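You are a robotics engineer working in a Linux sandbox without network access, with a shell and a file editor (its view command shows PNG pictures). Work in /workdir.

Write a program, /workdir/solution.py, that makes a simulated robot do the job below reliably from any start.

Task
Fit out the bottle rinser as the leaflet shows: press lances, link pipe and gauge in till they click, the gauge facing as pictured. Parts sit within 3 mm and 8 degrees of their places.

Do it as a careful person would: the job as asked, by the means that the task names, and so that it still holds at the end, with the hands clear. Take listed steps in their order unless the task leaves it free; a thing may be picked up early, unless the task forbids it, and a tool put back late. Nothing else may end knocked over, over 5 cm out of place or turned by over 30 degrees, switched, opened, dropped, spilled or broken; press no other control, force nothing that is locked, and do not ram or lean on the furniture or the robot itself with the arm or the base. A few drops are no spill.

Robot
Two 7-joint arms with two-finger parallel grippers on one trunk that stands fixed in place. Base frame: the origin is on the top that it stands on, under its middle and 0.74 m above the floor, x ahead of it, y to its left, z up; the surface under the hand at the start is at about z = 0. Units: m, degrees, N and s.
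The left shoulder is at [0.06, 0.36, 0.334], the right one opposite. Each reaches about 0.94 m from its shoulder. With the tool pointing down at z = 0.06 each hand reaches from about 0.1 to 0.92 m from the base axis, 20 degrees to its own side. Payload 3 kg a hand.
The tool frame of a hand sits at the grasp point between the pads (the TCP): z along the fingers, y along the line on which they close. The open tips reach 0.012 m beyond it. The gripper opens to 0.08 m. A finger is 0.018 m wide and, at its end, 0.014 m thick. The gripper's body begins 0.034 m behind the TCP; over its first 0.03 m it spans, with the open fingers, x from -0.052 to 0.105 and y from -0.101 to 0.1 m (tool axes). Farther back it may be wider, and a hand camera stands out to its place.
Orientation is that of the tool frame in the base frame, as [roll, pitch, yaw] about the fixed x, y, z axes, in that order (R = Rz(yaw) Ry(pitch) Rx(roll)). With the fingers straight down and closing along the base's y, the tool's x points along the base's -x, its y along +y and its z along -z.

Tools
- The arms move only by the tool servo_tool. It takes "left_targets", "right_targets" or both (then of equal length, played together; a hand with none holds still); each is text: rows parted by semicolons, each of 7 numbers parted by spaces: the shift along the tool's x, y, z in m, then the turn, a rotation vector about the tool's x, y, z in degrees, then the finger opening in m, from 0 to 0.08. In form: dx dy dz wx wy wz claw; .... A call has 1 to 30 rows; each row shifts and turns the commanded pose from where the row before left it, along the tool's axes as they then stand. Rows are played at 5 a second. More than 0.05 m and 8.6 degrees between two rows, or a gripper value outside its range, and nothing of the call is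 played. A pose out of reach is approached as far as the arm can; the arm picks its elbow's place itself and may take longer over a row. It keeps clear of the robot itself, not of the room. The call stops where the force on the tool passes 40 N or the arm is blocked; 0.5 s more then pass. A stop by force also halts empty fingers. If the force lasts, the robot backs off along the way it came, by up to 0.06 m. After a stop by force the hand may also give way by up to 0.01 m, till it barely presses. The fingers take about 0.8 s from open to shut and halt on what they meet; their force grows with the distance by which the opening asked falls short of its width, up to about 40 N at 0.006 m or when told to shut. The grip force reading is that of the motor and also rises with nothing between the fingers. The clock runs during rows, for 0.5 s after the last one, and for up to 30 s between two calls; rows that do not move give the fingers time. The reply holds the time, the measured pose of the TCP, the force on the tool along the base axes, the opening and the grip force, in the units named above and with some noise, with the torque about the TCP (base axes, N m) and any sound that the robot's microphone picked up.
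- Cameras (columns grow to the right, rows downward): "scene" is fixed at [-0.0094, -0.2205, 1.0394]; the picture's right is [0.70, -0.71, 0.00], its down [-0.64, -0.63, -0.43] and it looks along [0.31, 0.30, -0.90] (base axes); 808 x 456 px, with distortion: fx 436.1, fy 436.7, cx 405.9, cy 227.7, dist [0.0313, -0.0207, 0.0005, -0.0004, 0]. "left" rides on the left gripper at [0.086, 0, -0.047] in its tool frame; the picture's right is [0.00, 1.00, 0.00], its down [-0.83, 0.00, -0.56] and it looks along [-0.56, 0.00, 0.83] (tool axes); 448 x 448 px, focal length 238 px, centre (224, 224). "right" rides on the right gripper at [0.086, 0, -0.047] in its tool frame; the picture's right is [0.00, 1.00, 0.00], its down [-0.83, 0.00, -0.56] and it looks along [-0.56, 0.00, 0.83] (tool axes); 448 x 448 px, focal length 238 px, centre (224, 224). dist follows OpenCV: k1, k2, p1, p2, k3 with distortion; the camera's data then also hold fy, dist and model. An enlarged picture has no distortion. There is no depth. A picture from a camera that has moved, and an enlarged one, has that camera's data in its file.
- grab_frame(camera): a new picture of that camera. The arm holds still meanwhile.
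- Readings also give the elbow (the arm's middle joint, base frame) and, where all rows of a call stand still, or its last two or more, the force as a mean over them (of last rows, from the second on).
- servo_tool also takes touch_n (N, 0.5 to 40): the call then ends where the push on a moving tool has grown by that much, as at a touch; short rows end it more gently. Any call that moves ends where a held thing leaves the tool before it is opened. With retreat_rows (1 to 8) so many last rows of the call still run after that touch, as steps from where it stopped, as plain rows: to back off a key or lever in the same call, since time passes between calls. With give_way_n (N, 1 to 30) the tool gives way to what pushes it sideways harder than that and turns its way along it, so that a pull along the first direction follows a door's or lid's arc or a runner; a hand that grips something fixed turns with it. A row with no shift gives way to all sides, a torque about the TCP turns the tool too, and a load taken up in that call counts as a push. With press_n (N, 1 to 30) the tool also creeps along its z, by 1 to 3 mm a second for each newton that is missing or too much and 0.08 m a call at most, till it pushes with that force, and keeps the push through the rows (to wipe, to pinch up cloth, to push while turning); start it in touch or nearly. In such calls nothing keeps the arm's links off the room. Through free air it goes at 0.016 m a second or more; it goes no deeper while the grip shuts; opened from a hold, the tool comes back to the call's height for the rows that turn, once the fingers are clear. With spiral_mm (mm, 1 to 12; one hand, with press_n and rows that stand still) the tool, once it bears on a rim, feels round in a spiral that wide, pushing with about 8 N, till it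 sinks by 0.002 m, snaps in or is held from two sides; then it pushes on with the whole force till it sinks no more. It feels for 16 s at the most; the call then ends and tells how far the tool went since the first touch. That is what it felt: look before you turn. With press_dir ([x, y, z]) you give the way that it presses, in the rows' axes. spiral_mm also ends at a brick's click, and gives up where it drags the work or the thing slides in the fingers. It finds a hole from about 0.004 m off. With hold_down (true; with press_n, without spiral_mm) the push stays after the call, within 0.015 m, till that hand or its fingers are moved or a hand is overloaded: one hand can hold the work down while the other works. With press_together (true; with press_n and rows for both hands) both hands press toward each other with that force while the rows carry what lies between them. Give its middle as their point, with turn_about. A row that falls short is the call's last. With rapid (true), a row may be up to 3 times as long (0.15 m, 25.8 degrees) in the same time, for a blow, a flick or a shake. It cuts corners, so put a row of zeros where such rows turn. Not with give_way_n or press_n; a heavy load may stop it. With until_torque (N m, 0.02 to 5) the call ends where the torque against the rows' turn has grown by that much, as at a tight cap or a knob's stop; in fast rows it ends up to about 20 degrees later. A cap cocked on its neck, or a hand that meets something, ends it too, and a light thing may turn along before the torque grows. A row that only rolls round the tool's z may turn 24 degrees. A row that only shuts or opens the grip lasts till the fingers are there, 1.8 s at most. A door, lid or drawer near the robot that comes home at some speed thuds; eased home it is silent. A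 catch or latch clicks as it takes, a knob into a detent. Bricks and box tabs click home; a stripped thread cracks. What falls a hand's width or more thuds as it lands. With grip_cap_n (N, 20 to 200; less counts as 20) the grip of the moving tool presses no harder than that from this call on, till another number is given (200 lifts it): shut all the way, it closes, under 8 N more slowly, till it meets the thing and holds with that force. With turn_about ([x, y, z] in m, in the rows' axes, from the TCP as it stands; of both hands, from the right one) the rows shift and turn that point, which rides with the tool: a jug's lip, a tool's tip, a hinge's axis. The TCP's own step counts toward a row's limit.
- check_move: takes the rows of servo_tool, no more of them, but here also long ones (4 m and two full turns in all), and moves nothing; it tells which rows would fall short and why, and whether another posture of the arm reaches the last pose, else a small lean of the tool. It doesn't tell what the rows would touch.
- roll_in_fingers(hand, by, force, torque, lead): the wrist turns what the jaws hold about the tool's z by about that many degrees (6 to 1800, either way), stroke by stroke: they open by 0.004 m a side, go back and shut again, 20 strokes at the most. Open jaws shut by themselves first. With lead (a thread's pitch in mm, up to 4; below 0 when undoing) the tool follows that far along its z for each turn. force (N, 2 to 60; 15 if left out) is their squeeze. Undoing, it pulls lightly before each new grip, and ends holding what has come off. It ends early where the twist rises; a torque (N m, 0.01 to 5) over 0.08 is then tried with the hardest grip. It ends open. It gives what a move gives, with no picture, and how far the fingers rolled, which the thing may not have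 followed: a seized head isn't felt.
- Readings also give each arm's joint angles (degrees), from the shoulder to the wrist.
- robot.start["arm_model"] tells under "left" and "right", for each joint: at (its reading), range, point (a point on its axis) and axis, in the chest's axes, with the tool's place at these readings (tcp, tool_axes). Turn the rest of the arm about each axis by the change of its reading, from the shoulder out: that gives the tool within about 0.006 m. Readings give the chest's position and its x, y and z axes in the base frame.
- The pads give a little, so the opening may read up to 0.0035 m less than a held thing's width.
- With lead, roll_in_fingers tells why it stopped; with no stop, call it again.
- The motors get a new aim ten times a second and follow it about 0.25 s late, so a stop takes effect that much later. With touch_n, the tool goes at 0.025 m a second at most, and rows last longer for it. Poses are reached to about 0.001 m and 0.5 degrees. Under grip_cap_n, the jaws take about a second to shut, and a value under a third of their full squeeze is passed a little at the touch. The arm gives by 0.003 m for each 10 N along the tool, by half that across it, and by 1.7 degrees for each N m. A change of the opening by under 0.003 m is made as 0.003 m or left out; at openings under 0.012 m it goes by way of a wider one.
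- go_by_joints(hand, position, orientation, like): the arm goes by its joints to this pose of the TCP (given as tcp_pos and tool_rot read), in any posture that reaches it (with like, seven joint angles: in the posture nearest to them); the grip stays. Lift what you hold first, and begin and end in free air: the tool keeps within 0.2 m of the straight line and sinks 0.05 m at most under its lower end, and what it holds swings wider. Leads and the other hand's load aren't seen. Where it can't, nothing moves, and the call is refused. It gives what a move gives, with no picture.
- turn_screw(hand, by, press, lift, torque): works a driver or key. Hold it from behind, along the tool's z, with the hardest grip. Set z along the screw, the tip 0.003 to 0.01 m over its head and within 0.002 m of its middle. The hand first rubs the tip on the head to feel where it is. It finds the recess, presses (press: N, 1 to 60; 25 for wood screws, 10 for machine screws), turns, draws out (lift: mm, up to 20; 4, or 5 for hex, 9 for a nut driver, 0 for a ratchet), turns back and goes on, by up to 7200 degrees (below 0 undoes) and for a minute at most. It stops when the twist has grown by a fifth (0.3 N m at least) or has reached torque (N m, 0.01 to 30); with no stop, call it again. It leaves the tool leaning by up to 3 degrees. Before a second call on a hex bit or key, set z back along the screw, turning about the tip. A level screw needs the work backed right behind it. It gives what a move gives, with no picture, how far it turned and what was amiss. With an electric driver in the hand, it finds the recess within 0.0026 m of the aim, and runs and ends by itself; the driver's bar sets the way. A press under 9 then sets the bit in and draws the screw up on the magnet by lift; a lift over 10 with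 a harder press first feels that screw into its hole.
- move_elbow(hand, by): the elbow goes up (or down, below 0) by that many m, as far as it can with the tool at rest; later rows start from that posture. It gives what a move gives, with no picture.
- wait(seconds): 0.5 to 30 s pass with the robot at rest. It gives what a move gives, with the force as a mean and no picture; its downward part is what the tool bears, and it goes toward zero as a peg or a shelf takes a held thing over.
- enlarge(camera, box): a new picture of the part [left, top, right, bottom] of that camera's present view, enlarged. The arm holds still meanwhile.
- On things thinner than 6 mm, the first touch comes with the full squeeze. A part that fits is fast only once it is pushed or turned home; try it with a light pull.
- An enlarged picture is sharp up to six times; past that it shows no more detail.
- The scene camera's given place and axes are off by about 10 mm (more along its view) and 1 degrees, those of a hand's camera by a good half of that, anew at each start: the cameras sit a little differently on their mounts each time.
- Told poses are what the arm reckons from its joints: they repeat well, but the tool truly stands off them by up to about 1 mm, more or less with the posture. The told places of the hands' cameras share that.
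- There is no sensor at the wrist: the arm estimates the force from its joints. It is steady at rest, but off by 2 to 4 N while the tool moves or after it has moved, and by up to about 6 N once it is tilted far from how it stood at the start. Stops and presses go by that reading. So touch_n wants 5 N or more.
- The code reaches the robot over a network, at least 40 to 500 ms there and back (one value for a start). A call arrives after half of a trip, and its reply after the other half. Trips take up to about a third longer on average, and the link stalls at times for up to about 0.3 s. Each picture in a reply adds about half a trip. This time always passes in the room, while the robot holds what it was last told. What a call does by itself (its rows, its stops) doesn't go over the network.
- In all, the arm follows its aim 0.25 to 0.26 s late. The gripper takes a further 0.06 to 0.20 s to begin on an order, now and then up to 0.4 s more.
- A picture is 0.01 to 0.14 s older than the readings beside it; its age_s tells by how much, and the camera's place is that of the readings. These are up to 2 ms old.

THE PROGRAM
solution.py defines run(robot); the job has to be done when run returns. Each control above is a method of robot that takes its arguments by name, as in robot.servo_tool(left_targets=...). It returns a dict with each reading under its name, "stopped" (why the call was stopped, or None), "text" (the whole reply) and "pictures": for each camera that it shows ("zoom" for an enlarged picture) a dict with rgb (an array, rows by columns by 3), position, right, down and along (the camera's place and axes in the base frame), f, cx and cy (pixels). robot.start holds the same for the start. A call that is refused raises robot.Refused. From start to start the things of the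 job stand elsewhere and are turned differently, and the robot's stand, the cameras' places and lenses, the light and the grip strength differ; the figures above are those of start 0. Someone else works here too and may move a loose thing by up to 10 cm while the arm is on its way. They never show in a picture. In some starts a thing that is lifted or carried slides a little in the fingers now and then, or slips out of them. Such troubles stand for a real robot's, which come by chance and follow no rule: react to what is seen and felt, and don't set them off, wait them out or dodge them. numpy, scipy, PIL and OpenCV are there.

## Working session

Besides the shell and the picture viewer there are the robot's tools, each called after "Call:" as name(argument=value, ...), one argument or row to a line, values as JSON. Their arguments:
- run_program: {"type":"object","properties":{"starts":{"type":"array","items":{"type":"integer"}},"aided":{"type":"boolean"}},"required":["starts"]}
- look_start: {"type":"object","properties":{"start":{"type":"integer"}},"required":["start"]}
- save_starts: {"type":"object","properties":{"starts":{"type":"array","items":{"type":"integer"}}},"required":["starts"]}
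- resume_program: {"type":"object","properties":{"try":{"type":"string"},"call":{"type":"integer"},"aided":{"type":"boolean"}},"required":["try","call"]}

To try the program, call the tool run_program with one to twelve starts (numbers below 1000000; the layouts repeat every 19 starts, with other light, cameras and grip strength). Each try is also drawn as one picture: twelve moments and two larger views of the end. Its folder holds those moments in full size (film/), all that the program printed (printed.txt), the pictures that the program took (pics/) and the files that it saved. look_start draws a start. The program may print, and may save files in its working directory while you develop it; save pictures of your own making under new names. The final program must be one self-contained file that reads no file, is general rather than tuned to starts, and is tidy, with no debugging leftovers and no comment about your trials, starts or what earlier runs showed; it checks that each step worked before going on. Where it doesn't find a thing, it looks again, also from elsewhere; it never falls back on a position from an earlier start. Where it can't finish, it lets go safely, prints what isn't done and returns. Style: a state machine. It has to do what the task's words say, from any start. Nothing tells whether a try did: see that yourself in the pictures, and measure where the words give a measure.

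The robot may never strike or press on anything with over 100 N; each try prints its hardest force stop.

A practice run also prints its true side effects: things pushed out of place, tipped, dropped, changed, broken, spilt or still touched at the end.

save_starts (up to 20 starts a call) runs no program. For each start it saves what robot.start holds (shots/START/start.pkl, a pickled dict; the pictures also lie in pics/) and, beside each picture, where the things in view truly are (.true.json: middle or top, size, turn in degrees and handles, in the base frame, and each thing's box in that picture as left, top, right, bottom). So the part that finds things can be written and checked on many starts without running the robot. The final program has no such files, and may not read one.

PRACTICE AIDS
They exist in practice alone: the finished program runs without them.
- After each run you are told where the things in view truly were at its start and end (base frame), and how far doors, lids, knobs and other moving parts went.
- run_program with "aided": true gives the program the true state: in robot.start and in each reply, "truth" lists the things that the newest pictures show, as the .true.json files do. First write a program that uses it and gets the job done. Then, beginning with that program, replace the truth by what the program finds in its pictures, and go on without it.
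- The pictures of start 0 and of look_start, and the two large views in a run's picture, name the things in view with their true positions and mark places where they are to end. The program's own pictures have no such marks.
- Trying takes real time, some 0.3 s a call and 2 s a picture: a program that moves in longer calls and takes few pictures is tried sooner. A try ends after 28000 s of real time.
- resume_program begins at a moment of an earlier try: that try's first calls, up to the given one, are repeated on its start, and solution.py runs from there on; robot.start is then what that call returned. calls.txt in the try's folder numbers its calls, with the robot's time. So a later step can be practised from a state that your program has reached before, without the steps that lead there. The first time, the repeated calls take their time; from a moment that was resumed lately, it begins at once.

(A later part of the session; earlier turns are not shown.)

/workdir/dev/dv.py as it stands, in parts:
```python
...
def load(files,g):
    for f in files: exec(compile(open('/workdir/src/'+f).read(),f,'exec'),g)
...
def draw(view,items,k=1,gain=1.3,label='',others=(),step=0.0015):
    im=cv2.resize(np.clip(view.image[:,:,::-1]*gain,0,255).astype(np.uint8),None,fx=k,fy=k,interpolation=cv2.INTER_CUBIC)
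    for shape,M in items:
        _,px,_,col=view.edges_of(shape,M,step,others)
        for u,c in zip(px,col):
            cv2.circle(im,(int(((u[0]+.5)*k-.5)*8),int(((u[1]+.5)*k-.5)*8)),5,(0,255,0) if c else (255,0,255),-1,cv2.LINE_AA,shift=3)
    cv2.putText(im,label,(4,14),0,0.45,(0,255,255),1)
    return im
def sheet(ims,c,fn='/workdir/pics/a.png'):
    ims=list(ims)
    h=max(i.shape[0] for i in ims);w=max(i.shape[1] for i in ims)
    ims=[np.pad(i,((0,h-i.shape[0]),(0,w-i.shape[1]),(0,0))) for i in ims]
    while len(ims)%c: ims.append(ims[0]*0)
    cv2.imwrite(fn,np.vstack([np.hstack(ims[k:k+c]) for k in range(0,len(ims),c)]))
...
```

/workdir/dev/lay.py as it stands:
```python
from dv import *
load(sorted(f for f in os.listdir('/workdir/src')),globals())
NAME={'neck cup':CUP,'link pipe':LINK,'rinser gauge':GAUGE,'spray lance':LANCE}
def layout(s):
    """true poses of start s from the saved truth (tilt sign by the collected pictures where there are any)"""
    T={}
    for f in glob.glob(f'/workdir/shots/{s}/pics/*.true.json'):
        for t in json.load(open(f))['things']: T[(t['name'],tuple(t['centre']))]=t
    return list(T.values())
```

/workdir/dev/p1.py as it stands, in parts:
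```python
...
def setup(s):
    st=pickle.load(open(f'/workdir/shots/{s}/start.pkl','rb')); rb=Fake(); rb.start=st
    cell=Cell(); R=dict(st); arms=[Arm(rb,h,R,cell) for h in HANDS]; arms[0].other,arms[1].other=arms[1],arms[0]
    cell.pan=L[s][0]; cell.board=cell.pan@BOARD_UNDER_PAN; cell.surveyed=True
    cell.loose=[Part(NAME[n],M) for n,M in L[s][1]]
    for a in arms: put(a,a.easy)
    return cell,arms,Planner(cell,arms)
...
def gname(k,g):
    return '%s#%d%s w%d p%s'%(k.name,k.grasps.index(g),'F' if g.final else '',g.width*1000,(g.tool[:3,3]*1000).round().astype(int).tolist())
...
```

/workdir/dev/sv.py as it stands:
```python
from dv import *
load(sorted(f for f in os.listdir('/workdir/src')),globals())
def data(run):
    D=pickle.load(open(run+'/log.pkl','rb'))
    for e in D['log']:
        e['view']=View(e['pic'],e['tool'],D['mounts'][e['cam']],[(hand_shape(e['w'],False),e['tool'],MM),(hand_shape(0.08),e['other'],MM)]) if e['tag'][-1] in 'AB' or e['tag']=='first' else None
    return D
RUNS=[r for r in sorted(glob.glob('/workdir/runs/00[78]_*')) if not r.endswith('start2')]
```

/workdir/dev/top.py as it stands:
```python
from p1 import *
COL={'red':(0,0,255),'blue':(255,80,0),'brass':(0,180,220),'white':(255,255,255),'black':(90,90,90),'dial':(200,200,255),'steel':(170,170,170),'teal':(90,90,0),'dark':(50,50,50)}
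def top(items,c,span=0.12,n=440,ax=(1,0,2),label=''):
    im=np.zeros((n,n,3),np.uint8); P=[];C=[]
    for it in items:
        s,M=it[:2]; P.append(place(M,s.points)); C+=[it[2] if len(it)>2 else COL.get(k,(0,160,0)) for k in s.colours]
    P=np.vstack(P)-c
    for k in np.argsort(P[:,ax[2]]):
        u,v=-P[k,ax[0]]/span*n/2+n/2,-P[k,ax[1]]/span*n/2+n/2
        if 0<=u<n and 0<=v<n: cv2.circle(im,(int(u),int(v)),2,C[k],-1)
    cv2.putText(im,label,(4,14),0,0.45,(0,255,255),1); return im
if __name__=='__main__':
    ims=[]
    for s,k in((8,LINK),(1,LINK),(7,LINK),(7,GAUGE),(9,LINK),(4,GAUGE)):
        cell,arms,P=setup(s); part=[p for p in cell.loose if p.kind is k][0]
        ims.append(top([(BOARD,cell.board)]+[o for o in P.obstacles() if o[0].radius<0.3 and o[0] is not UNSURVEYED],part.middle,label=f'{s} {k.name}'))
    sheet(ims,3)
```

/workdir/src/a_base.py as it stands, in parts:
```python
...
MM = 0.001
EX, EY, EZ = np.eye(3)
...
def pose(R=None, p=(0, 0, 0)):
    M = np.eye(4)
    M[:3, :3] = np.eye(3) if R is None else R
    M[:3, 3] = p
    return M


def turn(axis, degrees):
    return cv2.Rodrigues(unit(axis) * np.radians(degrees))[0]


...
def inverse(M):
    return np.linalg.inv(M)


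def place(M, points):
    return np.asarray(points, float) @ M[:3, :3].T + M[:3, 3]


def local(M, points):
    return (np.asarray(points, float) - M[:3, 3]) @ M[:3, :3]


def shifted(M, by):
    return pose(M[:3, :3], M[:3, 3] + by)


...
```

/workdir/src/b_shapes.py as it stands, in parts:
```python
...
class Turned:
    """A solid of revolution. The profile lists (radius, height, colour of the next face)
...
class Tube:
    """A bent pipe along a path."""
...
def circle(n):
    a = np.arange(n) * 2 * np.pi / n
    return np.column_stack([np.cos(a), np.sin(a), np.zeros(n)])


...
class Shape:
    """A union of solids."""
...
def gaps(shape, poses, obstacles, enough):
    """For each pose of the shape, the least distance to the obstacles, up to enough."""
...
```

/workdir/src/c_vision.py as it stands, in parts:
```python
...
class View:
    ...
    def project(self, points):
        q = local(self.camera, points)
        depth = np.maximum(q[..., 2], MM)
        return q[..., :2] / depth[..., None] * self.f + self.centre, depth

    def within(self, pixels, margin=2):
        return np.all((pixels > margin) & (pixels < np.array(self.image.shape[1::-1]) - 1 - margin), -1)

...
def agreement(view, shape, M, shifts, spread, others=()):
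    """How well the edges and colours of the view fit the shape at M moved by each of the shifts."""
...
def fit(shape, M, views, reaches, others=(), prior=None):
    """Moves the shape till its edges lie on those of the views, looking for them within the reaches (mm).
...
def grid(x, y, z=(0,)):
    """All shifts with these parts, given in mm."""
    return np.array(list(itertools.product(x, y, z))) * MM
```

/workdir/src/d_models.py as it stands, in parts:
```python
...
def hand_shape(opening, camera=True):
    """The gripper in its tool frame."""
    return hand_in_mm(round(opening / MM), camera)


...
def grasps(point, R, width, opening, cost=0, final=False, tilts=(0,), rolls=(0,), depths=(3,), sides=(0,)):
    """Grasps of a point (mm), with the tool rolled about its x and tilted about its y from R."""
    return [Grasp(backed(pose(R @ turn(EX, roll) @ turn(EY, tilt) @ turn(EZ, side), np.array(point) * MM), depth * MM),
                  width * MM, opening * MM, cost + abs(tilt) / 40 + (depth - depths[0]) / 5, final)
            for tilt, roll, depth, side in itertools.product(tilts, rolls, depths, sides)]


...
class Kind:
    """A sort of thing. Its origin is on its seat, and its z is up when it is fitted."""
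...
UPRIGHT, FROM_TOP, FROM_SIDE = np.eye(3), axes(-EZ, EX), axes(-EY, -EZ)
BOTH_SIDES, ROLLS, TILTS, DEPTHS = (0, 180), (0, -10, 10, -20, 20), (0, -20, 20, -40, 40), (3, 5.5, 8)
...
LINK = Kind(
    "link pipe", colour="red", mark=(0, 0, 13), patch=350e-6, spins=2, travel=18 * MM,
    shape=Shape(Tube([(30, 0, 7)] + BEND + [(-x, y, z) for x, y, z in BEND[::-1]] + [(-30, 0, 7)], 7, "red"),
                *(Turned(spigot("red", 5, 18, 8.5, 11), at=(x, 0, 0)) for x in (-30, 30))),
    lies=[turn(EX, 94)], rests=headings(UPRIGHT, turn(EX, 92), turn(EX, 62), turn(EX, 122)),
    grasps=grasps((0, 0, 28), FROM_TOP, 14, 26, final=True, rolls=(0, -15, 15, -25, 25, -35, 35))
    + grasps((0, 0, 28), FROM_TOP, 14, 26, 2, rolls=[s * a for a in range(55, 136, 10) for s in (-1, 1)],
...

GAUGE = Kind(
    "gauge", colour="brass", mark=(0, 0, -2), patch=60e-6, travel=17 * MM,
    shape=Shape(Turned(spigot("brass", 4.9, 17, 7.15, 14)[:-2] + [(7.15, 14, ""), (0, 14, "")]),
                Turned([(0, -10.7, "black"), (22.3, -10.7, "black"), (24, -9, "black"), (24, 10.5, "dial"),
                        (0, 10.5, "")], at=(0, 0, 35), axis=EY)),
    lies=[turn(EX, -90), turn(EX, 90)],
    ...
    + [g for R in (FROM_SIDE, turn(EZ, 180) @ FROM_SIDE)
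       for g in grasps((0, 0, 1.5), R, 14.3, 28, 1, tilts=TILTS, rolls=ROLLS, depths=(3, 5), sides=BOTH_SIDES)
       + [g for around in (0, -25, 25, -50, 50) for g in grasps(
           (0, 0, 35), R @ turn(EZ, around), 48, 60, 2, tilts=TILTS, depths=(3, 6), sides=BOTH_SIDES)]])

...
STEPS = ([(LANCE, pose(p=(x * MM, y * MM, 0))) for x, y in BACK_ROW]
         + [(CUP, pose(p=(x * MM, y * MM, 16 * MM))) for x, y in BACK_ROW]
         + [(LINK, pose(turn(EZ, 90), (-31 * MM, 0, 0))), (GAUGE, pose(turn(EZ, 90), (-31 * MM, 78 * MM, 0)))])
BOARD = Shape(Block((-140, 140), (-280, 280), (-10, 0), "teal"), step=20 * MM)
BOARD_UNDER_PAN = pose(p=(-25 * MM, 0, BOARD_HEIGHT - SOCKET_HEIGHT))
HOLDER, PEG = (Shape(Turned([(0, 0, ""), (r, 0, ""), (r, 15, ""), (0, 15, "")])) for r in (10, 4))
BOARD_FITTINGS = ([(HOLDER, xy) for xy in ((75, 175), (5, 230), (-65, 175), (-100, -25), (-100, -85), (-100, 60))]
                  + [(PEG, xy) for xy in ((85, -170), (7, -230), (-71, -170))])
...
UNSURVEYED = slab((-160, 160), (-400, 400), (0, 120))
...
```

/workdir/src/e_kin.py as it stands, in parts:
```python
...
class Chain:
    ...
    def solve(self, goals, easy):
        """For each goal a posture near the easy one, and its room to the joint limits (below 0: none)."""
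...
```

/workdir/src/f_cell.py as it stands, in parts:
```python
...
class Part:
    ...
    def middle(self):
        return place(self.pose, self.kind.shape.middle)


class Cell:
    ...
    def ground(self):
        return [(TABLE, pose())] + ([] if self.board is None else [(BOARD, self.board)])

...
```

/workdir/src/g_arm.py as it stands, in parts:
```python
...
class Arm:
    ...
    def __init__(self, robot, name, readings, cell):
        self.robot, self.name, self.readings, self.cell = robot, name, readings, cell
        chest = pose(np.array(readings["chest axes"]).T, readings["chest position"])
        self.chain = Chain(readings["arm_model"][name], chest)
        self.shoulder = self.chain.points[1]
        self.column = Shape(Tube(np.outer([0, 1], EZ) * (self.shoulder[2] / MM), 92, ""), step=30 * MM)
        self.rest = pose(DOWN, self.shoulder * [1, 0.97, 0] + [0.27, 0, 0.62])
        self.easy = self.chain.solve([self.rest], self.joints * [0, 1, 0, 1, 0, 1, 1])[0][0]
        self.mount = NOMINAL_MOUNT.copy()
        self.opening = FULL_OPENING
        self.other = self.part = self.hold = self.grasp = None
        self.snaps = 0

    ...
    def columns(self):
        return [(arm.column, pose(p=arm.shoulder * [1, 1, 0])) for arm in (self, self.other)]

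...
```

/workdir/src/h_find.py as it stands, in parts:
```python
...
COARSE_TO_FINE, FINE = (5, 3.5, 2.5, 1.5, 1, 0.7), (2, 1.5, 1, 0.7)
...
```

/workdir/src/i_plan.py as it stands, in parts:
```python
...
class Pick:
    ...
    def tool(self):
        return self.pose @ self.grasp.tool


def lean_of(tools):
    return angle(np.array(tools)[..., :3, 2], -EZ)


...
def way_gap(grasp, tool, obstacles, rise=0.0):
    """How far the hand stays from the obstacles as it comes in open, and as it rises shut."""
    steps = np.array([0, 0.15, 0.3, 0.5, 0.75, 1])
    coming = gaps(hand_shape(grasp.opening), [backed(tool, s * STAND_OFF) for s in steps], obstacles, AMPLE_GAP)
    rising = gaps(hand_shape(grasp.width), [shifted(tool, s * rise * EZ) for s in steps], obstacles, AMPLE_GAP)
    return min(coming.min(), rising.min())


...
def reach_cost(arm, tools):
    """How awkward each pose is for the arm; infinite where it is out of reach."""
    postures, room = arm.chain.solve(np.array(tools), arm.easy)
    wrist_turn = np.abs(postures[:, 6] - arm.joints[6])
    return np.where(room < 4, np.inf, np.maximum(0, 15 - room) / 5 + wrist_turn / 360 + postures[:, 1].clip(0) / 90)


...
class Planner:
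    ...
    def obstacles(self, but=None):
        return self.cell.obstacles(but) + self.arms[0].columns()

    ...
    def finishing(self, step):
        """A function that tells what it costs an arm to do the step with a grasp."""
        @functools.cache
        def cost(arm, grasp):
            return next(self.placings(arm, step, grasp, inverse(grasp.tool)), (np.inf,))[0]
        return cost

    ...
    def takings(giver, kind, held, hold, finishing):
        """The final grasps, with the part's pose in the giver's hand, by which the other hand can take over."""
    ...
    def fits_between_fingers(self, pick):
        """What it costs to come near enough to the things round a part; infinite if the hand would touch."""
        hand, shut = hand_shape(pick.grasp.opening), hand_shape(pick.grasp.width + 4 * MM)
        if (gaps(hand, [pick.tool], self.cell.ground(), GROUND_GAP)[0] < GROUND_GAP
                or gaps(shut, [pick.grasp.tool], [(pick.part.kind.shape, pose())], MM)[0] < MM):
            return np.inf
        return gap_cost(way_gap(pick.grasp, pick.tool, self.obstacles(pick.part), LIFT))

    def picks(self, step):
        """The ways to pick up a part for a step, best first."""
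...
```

View /workdir/pics/a.png

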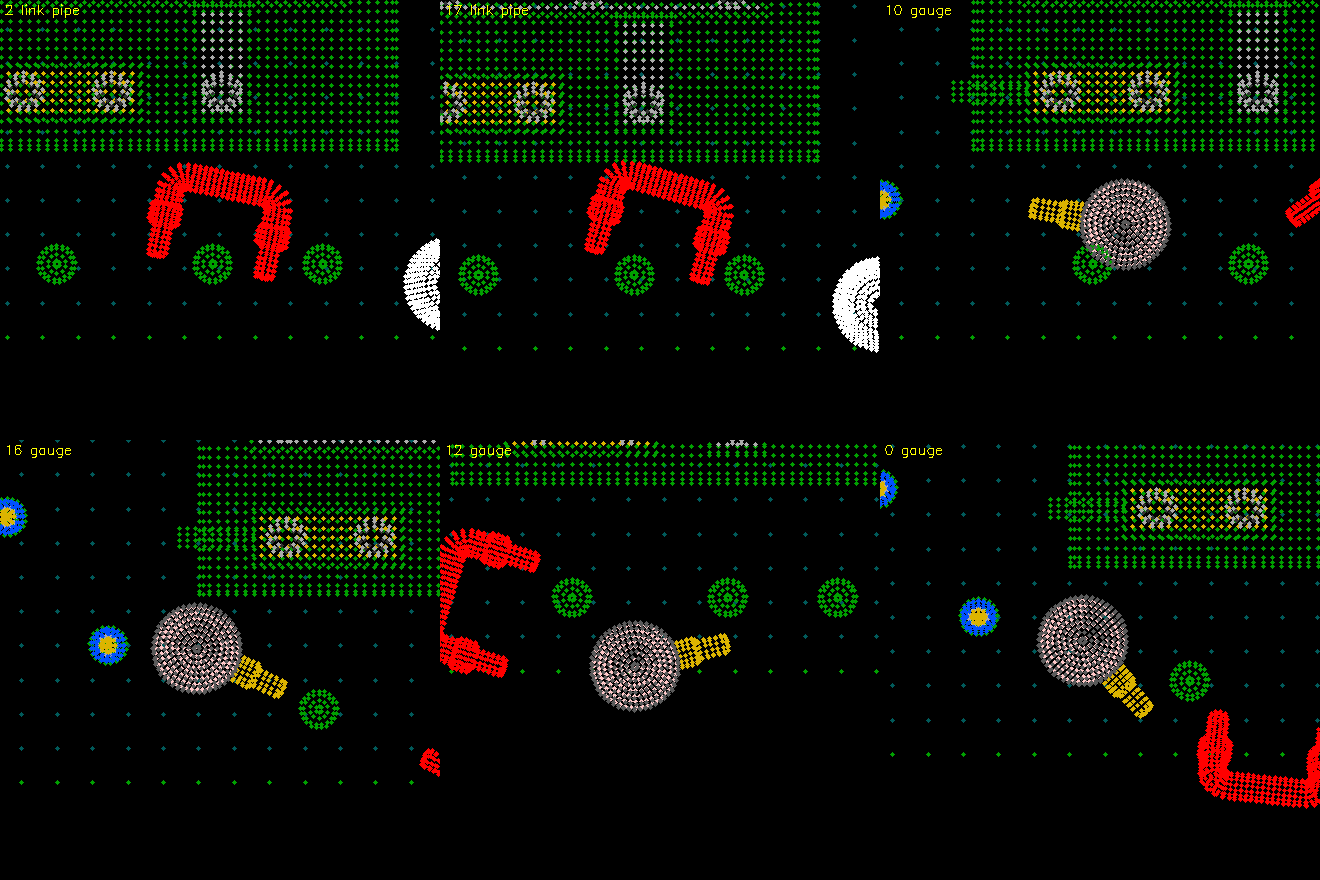

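```bash
cd /workdir/dev && cat > p4.py <<'E'
from p1 import *
ims=[]
for s in (10,2,17,16,12,6):
    for cam in('scene',):
        j=json.load(open(f'/workdir/shots/{s}/pics/000_{cam}.true.json')); im=cv2.imread(f'/workdir/shots/{s}/pics/000_{cam}.png')
        t=[t for t in j['things'] if t['name']==('link pipe' if s in(2,17) else 'rinser gauge')][0]; b=t['box']; u,v=(b[0]+b[2])//2,(b[1]+b[3])//2
        ims.append(cv2.resize(im[v-44:v+44,u-44:u+44],None,fx=5,fy=5,interpolation=cv2.INTER_CUBIC))
sheet(ims,3)
E
python p4.py
```

```text
(no output)
```

View /workdir/pics/a.png

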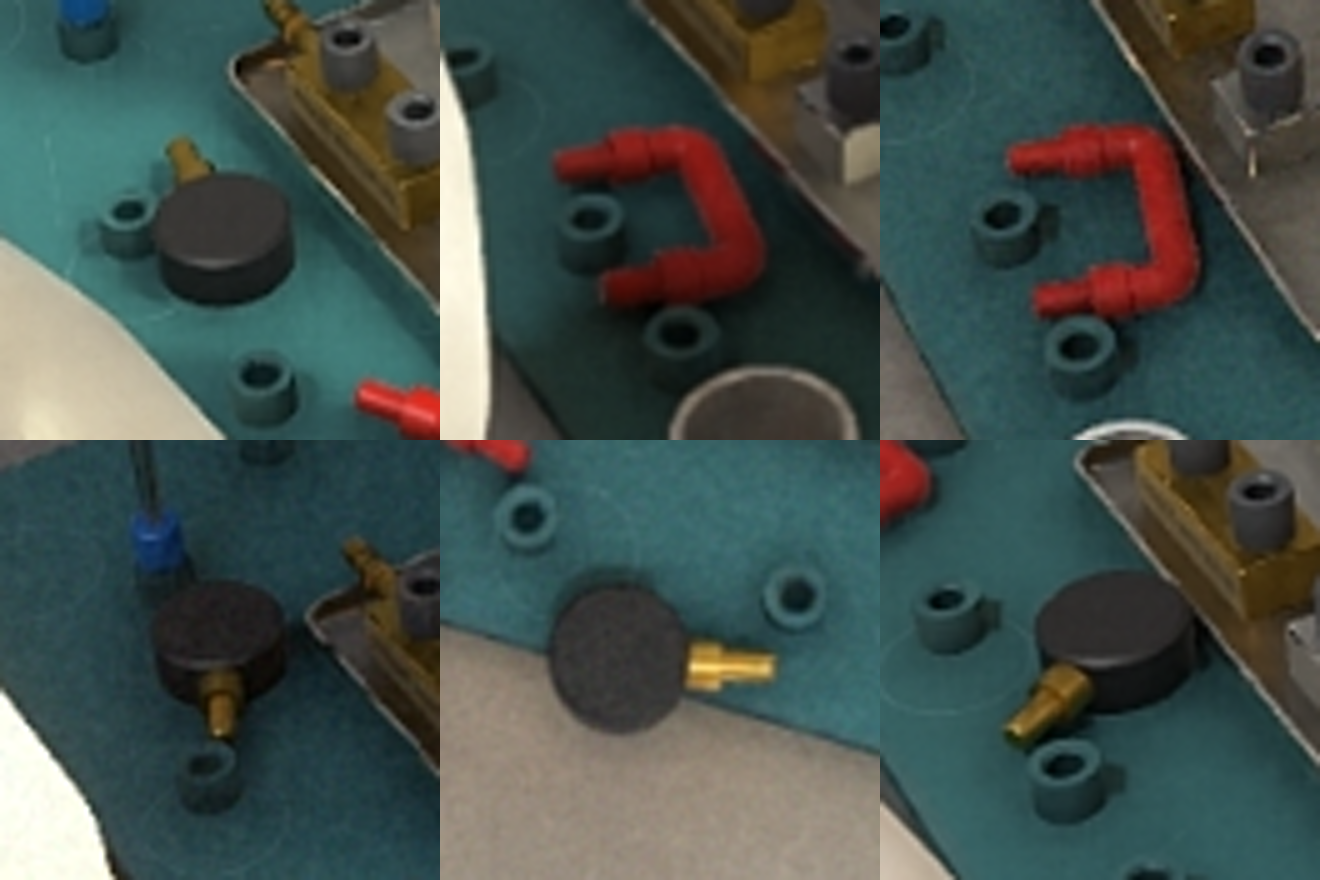

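```bash
cd /workdir/dev && cat > h1.py <<'E'
from sv import *
H=Shape(Turned([(5.25,0,'dark'),(10,0,'teal'),(10,15,'teal'),(5.25,15,'dark')]))
ims=[]; res={}
for r in RUNS[:8]:
    D=data(r); B=D['pan']@BOARD_UNDER_PAN; V=[e['view'] for e in D['log'] if e['view'] and e['tag']!='first']
    for shape,(x,y) in BOARD_FITTINGS[:6]:
        M=B@pose(p=(x*MM,y*MM,0)); vs=[v for v in V if v.within(v.project(M[:3,3])[0],40) and v.f>600]
        if len(vs)<2 or y>100: continue
        sh=grid(range(-10,11),range(-10,11)); sc=sum(agreement(v,H,M,sh,0.7*MM) for v in vs)
        M2,s=fit(H,shifted(M,sh[sc.argmax()]),vs,FINE)
        if s>0.5: res.setdefault((x,y),[]).append(np.r_[local(B,place(M2,(0,0,.015)))*1000,s]); ims.append(draw(vs[0],[(H,M2)]))
for k,v in res.items(): print(k); print(np.round(v,1))
sheet(ims[:6],3)
E
python h1.py
```

```text
(-100, -25)
[[ -99.3  -24.4   16.9    0.6]
 [-100.4  -25.3   17.2    0.6]
 [ -99.3  -25.    16.8    0.7]
 [ -99.4  -24.8   15.5    0.6]]
(-100, -85)
[[-99.4 -84.4  17.    0.6]
 [-99.3 -84.6  16.5   0.6]
 [-99.4 -85.   15.9   0.6]]
(-100, 60)
[[-99.6  69.7  15.8   0.7]
 [-99.3  69.4  15.9   0.6]
 [-99.8  69.8  14.3   0.7]]
```

View /workdir/pics/a.png

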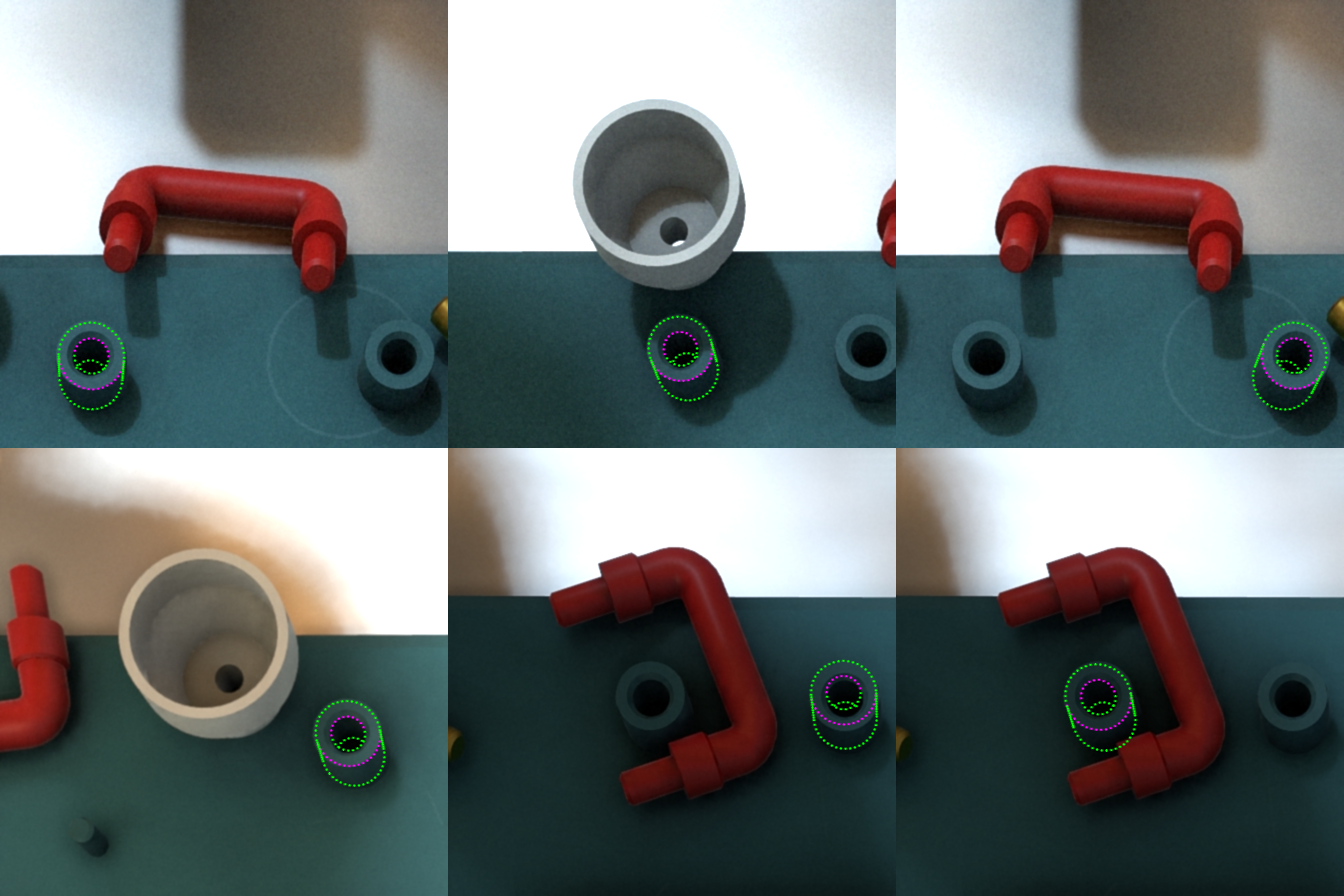

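```bash
cd /workdir && python - <<'E'
s=open('src/d_models.py').read()
s=s.replace("(-100, -85), (-100, 60))","(-100, -85), (-100, 70))").replace('(r, 15, ""), (0, 15, "")','(r, 16, ""), (0, 16, "")')
a=s.index('    grasps=grasps((0, 0, 28), FROM_TOP, 14, 26, final=True'); b=s.index('GAUGE = Kind(')
s=s[:a]+'''    grasps=grasps((0, 0, 28), FROM_TOP, 14, 24, final=True, rolls=(0, -15, 15, -25, 25, -35, 35))
    + grasps((0, 0, -11), FROM_SIDE, 70, 80, 0.5, tilts=TILTS, depths=DEPTHS, sides=BOTH_SIDES)
    + grasps((0, 0, 10), FROM_SIDE, 77, 80, 6, tilts=TILTS, depths=DEPTHS, sides=BOTH_SIDES)
    + [g for x, z in itertools.product((-30, 30), (-3, 2, 8))
       for g in grasps((x, 0, z), FROM_SIDE, 17, 25, 1, tilts=TILTS, rolls=ROLLS, depths=DEPTHS, sides=BOTH_SIDES)]
    + [g for x in (-10, 0, 10) for g in grasps((x, 0, 28), FROM_SIDE @ turn(EZ, 90), 14, 21, 2,
                                               rolls=ROLLS, depths=DEPTHS, sides=BOTH_SIDES)])

'''+s[b:]
s=s.replace("R, 14.3, 28, 1,","R, 14.3, 23, 1,").replace("R @ turn(EZ, around), 48, 60, 2,","R @ turn(EZ, around), 48, 57, 2,")
open('src/d_models.py','w').write(s)
E
cd dev; cat > p5.py <<'E'
from p1 import *
for s in sorted(L)[int(sys.argv[1])::2]:
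    cell,arms,P=setup(s); cell.done=set(range(6)); cell.loose=[p for p in cell.loose if p.kind in(LINK,GAUGE)]
    for step in(6,7):
        k=STEPS[step][0]; t=time.time(); pk=next(P.picks(step),None); dt=time.time()-t
        if pk is None: print(s,'NO PICK',k.name,'%.1fs'%dt)
        else:
            gap=way_gap(pk.grasp,pk.tool,P.obstacles(pk.part),LIFT); hold=inverse(pk.grasp.tool)
            tk=next(P.takings(pk.arm,k,pk.grasp,hold,P.finishing(step)),None)
            print(s,pk.arm.name,gname(k,pk.grasp),'lean %d gap %.1f'%(lean_of(pk.tool),gap*1000),'direct' if pk.grasp.final else 'fin %.1f'%P.finishing(step)(pk.arm.other,tk[0]) if tk else 'DETOUR','%.1fs'%dt)
        cell.loose=[p for p in cell.loose if p.kind is not k]; cell.done.add(step)
E
(python p5.py 0 > /tmp/o0 2>&1 & python p5.py 1 >/tmp/o1 2>&1; wait; cat /tmp/o0 /tmp/o1)
```

```text
0 left link pipe#607 w17 p[30, 2, -5] lean 4 gap 10.0 fin 0.2 2.5s
0 right gauge#352 w48 p[-1, -6, 33] lean 20 gap 9.9 fin 2.1 3.9s
2 left link pipe#819 w17 p[30, 5, 8] lean 5 gap 5.1 DETOUR 7.6s
2 left gauge#206 w14 p[0, -3, 2] lean 0 gap 10.0 fin 2.1 0.6s
4 left link pipe#3F w14 p[0, 1, 31] lean 25 gap 10.0 direct 1.6s
4 right gauge#214 w14 p[-1, -3, 2] lean 10 gap 10.0 fin 2.1 1.2s
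6 right link pipe#9 w70 p[0, 5, -11] lean 5 gap 10.0 fin 0.3 1.6s
6 right gauge#206 w14 p[0, -3, 2] lean 0 gap 4.2 fin 2.0 1.6s
8 right link pipe#10 w70 p[0, 5, -11] lean 4 gap 10.0 fin 0.3 1.6s
8 left gauge#206 w14 p[0, -3, 2] lean 1 gap 7.2 fin 2.2 0.9s
10 left link pipe#11 w70 p[0, 8, -11] lean 5 gap 6.8 fin 0.3 3.5s
10 left gauge#366 w48 p[0, -3, 35] lean 0 gap 2.2 DETOUR 4.9s
12 right link pipe#529 w17 p[31, 3, -3] lean 11 gap 10.0 fin 0.3 1.7s
12 right gauge#206 w14 p[0, -3, 2] lean 0 gap 5.7 fin 2.0 2.0s
14 right link pipe#669 w17 p[30, 5, 2] lean 4 gap 10.0 fin 3.0 3.3s
14 right gauge#208 w14 p[0, -5, 2] lean 0 gap 4.8 fin 2.0 1.8s
16 left link pipe#10 w70 p[0, 5, -11] lean 5 gap 8.1 fin 0.3 2.2s
16 right gauge#367 w48 p[0, -3, 35] lean 0 gap 4.9 DETOUR 4.9s
18 right link pipe#307 w17 p[-30, 2, 0] lean 4 gap 10.0 fin 0.2 2.4s
18 left gauge#206 w14 p[0, -3, 2] lean 2 gap 9.8 fin 2.1 0.6s
1 left link pipe#10 w70 p[0, 5, -11] lean 5 gap 7.1 fin 0.2 2.0s
1 left gauge#312 w48 p[0, -6, 33] lean 17 gap 8.5 fin 2.1 1.8s
3 left link pipe#7 w70 p[0, 3, -11] lean 36 gap 10.0 fin 0.3 1.2s
3 right gauge#208 w14 p[0, -5, 2] lean 0 gap 4.7 fin 2.0 2.3s
5 left link pipe#7 w70 p[0, 3, -11] lean 4 gap 10.0 fin 0.3 1.9s
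5 right gauge#206 w14 p[0, -3, 2] lean 0 gap 10.0 fin 2.0 0.6s
7 left link pipe#519 w17 p[30, 5, -3] lean 4 gap 10.0 fin 0.4 3.5s
7 NO PICK gauge 0.6s
9 left link pipe#833 w17 p[31, 8, 8] lean 9 gap 10.0 fin 3.0 1.6s
9 right gauge#206 w14 p[0, -3, 2] lean 0 gap 6.7 fin 2.1 0.7s
11 left link pipe#533 w17 p[31, 8, -3] lean 8 gap 10.0 fin 0.2 1.7s
11 right gauge#206 w14 p[0, -3, 2] lean 0 gap 10.0 fin 2.4 0.7s
13 left link pipe#10 w70 p[0, 5, -11] lean 5 gap 4.4 fin 0.3 5.3s
13 right gauge#206 w14 p[0, -3, 2] lean 0 gap 3.7 fin 2.0 2.5s
15 left link pipe#7 w70 p[0, 3, -11] lean 4 gap 10.0 fin 0.3 1.6s
15 right gauge#206 w14 p[0, -3, 2] lean 1 gap 7.6 fin 2.0 0.8s
17 right link pipe#671 w17 p[30, 8, 2] lean 5 gap 6.0 fin 0.3 5.0s
17 right gauge#206 w14 p[0, -3, 2] lean 0 gap 10.0 fin 2.0 0.9s
```

```bash
cd /workdir/dev; cat > p6.py <<'E'
from p1 import *
cell,arms,P=setup(7); cell.done=set(range(7)); part=[p for p in cell.loose if p.kind is GAUGE][0]; cell.loose=[part]
ways=[g for g in GAUGE.grasps if lean_of(part.pose@g.tool)<=50]; tools=[part.pose@g.tool for g in ways]
rc=[reach_cost(a,tools) for a in arms]; print([np.isfinite(r).sum() for r in rc],len(ways))
for k,g in enumerate(ways):
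    c=P.fits_between_fingers(Pick(arms[0],part,part.pose,g))
    if np.isfinite(c): print(gname(GAUGE,g),np.round(tools[k][:3,2],2),np.round(tools[k][:3,0],2),'%.1f'%c,rc[0][k],rc[1][k])
q,room=arms[1].chain.solve(np.array(tools),arms[1].easy); print(q[:5],room[:5]); print(arms[1].chain.low,arms[1].chain.high,arms[1].easy)
E
python p6.py
```

```text
[np.int64(10), np.int64(176)] 200
[[  60.6099   51.1156   20.4528   92.6669  -25.2491   41.2787 -159.6327]
 [  62.6048   50.5365   18.1159   92.8472  -22.5037   40.6792   18.8463]
 [  60.5282   50.8895   20.5592   92.7651  -25.2164   41.4246 -159.6464]
 [  62.485    50.3195   18.2654   92.9409  -22.5365   40.8381   18.8683]
 [  64.0085   51.5967   19.2827   90.4041  -36.2214   46.8174 -149.8156]] [47.8844 48.4635 48.1105 48.6805 47.4033]
[-164.  -99. -164.    6. -164.  -33. -209.] [164.  99. 164. 174. 164. 179. 119.] [  3.5805 -42.589   -0.6336 113.3282  -0.4536 109.2578   2.9587]
```

```bash
cd /workdir/dev; cat > h2.py <<'E'
from sv import *
ims=[]
for r in [x for x in RUNS if x.endswith('start7') or x.endswith('start11')]:
    D=data(r)
    for e in D['log']:
        if e['tag'] in('wideA','wideB'):
            v=e['view']; im=draw(v,[],k=1.5,gain=0.9)
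            for sy in(1,-1):
              for z,rad,c in((0,92,(0,0,255)),(0,72,(0,255,0)),(0.06,65,(255,0,0)),(0.14,58,(255,0,255))):
                px=v.project(circle(80)*rad*MM+[0.06,0.36*sy,z])[0]
                for u in px: cv2.circle(im,(int(u[0]*1.5),int(u[1]*1.5)),1,c,-1)
            ims.append(im)
sheet(ims,2)
E
python h2.py
```

```text
(no output)
```

View /workdir/pics/a.png

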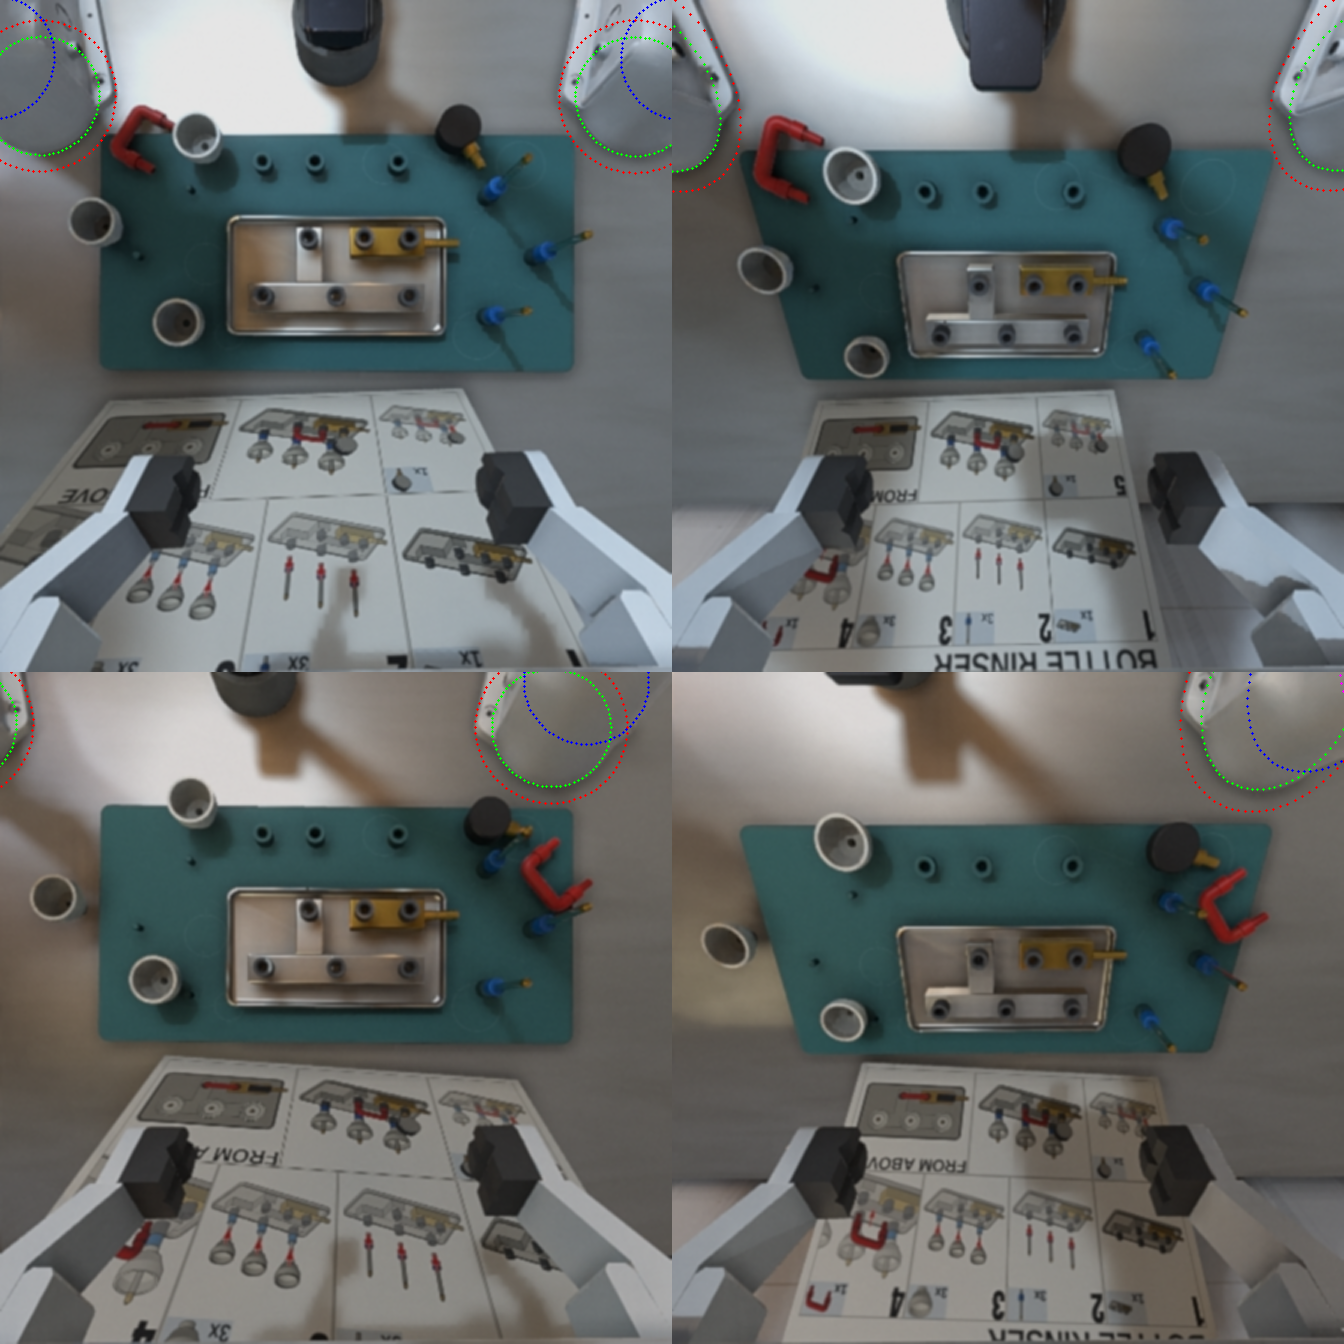

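```bash
cd /workdir && grep -il "check\|fall short" runs/*/printed.txt runs/*/calls.txt; grep -h -i -A2 "short\|posture" runs/00[2-6]*/printed.txt | cut -c1-420 | head -30
python - <<'E'
s=open('src/g_arm.py').read()
s=s.replace('''        self.column = Shape(Tube(np.outer([0, 1], EZ) * (self.shoulder[2] / MM), 92, ""), step=30 * MM)\n''','')
s=s.replace("[(arm.column, pose(p=arm.shoulder * [1, 1, 0])) for arm in (self, self.other)]","[(COLUMN, pose(p=arm.shoulder * [1, 1, 0])) for arm in (self, self.other)]")
open('src/g_arm.py','w').write(s)
s=open('src/d_models.py').read()
s+='''COLUMN = Shape(Turned([(r, z, "") for r, z in ((0, 0), (95, 0), (95, 20), (75, 30), (66, 140), (70, 210), (100, 270),
                                               (100, 390), (0, 420))]), step=30 * MM)
'''
open('src/d_models.py','w').write(s)
E
cd dev; python p6.py
```

```text
runs/006_start6/printed.txt
runs/006_start6/calls.txt
{'stopped': None, 'text': "left hand would fall short: row 3 (row 3: the arm would meet the robot's body; short by 0.49 m and 0.0 degrees; another posture of the arm reaches the last pose)", 'left hand would fall short': "row 3 (row 3: the arm would meet the robot's body; short by 0.49 m and 0.0 degrees; another posture of the arm reaches the last pose)", 'truth': [{'name': 'neck cup', 'centre': [0.486, -0.16, 0.03],
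go left [0.4  0.42 0.35] err mm [-1.1 -0.4 -1.5] deg 0.30013833820776414 q [-2.7, -38.2, -6.6, 151.6, -4.2, 66.3, -6.3] pics []
go right [ 0.345 -0.278  0.15 ] err mm [-0.1 -0.6 -0.3] deg 9.923856404458752e-15 q [-6.0, -24.4, 29.4, 173.7, 23.9, 30.0, 0.2] pics []
[np.int64(10), np.int64(176)] 200
[[  60.6099   51.1156   20.4528   92.6669  -25.2491   41.2787 -159.6327]
 [  62.6048   50.5365   18.1159   92.8472  -22.5037   40.6792   18.8463]
 [  60.5282   50.8895   20.5592   92.7651  -25.2164   41.4246 -159.6464]
 [  62.485    50.3195   18.2654   92.9409  -22.5365   40.8381   18.8683]
 [  64.0085   51.5967   19.2827   90.4041  -36.2214   46.8174 -149.8156]] [47.8844 48.4635 48.1105 48.6805 47.4033]
[-164.  -99. -164.    6. -164.  -33. -209.] [164.  99. 164. 174. 164. 179. 119.] [  3.5805 -42.589   -0.6336 113.3282  -0.4536 109.2578   2.9587]
```

```bash
cd /workdir/dev; cat >> p6.py <<'E'
print(part.pose)
obs=P.obstacles(part)
for k,g in enumerate(ways):
    if lean_of(tools[k])>25 or g.tool[1,3]>-0.005: continue
    hand=hand_shape(g.opening); gg=gaps(hand,[tools[k]],cell.ground(),0.01)[0]; own=gaps(hand_shape(g.width+0.004),[g.tool],[(GAUGE.shape,pose())],0.01)[0]
    gs=[way_gap(g,tools[k],[o],LIFT) for o in obs]; i=np.argmin(gs)
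    if k%3==0: print(gname(GAUGE,g),np.round(tools[k][:3,2],2),np.round(tools[k][:3,0],2),'ground %.1f own %.1f obs %.1f'%(gg*1e3,own*1e3,gs[i]*1e3),obs[i][1][:3,3].round(3))
E
python p6.py | tail -40
```

```text
[np.int64(10), np.int64(176)] 200
[[  60.6099   51.1156   20.4528   92.6669  -25.2491   41.2787 -159.6327]
 [  62.6048   50.5365   18.1159   92.8472  -22.5037   40.6792   18.8463]
 [  60.5282   50.8895   20.5592   92.7651  -25.2164   41.4246 -159.6464]
 [  62.485    50.3195   18.2654   92.9409  -22.5365   40.8381   18.8683]
 [  64.0085   51.5967   19.2827   90.4041  -36.2214   46.8174 -149.8156]] [47.8844 48.4635 48.1105 48.6805 47.4033]
[-164.  -99. -164.    6. -164.  -33. -209.] [164.  99. 164. 174. 164. 179. 119.] [  3.5805 -42.589   -0.6336 113.3282  -0.4536 109.2578   2.9587]
[[-0.9565  0.0075 -0.2918  0.1948]
 [ 0.2917 -0.0091 -0.9565  0.3067]
 [-0.0099 -0.9999  0.0065  0.0193]
 [ 0.      0.      0.      1.    ]]
gauge#308 w48 p[0, -6, 35] [ 0.01 -0.01 -1.  ] [ 0.29  0.96 -0.01] ground 3.9 own 2.0 obs -22.4 [0.06 0.36 0.  ]
gauge#317 w48 p[0, -6, 37] [ 0.11  0.32 -0.94] [-0.27 -0.9  -0.34] ground 1.4 own 2.0 obs -12.8 [0.06 0.36 0.  ]
gauge#329 w48 p[0, -6, 35] [ 0.01 -0.01 -1.  ] [ 0.14 -0.99  0.01] ground 3.9 own 2.0 obs -23.9 [0.06 0.36 0.  ]
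gauge#332 w48 p[1, -6, 33] [ 0.05 -0.35 -0.94] [-0.13  0.93 -0.35] ground 1.2 own 2.0 obs -43.8 [0.06 0.36 0.  ]
gauge#353 w48 p[-1, -6, 33] [-0.22 -0.26 -0.94] [-0.63 -0.7   0.34] ground 0.7 own 2.0 obs -21.3 [0.06 0.36 0.  ]
gauge#356 w48 p[1, -6, 37] [ 0.24  0.25 -0.94] [0.63 0.7  0.34] ground 1.4 own 2.0 obs -24.0 [0.06 0.36 0.  ]
gauge#368 w48 p[0, -6, 35] [ 0.01 -0.01 -1.  ] [-0.55  0.84 -0.01] ground 3.7 own 2.0 obs -21.0 [0.06 0.36 0.  ]
gauge#377 w48 p[-2, -6, 36] [-0.18  0.28 -0.94] [ 0.51 -0.79 -0.33] ground 1.1 own 2.0 obs 4.4 [0.326 0.1   0.054]
gauge#389 w48 p[0, -6, 35] [ 0.01 -0.01 -1.  ] [-0.92 -0.39 -0.  ] ground 3.3 own 2.0 obs -14.9 [0.06 0.36 0.  ]
gauge#392 w48 p[-2, -6, 34] [-0.31 -0.14 -0.94] [ 0.87  0.36 -0.34] ground 0.6 own 2.0 obs 6.1 [0.06 0.36 0.  ]
```

```bash
cd /workdir && sed -i 's/48, 57, 2, tilts=TILTS, depths=(3, 6), sides/48, 57, 2, tilts=TILTS, depths=(6, 10), sides/' src/d_models.py && cd dev && cat > p7.py <<'E'
from top import *
rng=np.random.default_rng(int(sys.argv[1])); n=collections.Counter(); ims=[]
for trial in range(45):
    s=int(rng.integers(19)) if trial else 7; cell,arms,P=setup(s); step=int(rng.choice([3,6,7])) if trial else 7; k=STEPS[step][0]
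    cell.done=set(range(step)); cell.loose=[p for p in cell.loose if p.kind in [x for x,_ in STEPS[step:]]]
    part=[p for p in cell.loose if p.kind is k][0]; cell.loose=[p for p in cell.loose if p.kind is not k or p is part]
    for _ in range(200 if trial else 0):
        R=turn(EZ,rng.uniform(0,360))@k.lies[0]; c=part.middle+np.r_[rng.uniform(-.08,.08,2),0]
        M=pose(R,c-R@k.shape.middle); pts=place(M,k.shape.points); on=np.all(np.abs(local(cell.board,c)[:2])<[.14,.28])
        M=shifted(M,(0.0102*on-pts[:,2].min())*EZ)
        if gaps(k.shape,[M],cell.ground()+P.obstacles(part),0.01)[0]>0: part.pose=M; break
    t=time.time(); pk=next(P.picks(step),None)
    r='none' if pk is None else 'direct' if pk.grasp.final else 'handover' if next(P.takings(pk.arm,k,pk.grasp,inverse(pk.grasp.tool),P.finishing(step)),None) else 'detour'
    n[k.name,r]+=1
    if r=='none' or not trial: print(s,k.name,r,part.middle.round(3),'%.1fs'%(time.time()-t))
    if r=='none': ims.append(top([(BOARD,cell.board)]+[o for o in P.obstacles() if o[0].radius<0.3 and o[0] is not UNSURVEYED],part.middle,label=f'{s} {k.name}'))
print(sorted(n.items()))
if ims: sheet(ims,3,f'/workdir/pics/n{sys.argv[1]}.png')
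E
(python p7.py 0 > /tmp/o0 2>&1 & python p7.py 1 >/tmp/o1 2>&1; wait; cat /tmp/o0 /tmp/o1)
```

```text
7 gauge detour [0.189 0.287 0.02 ] 2.1s
[(('gauge', 'detour'), 2), (('gauge', 'handover'), 13), (('link pipe', 'detour'), 1), (('link pipe', 'handover'), 17), (('neck cup', 'direct'), 12)]
7 gauge detour [0.189 0.287 0.02 ] 2.1s
[(('gauge', 'detour'), 1), (('gauge', 'handover'), 16), (('link pipe', 'handover'), 15), (('neck cup', 'direct'), 13)]
```

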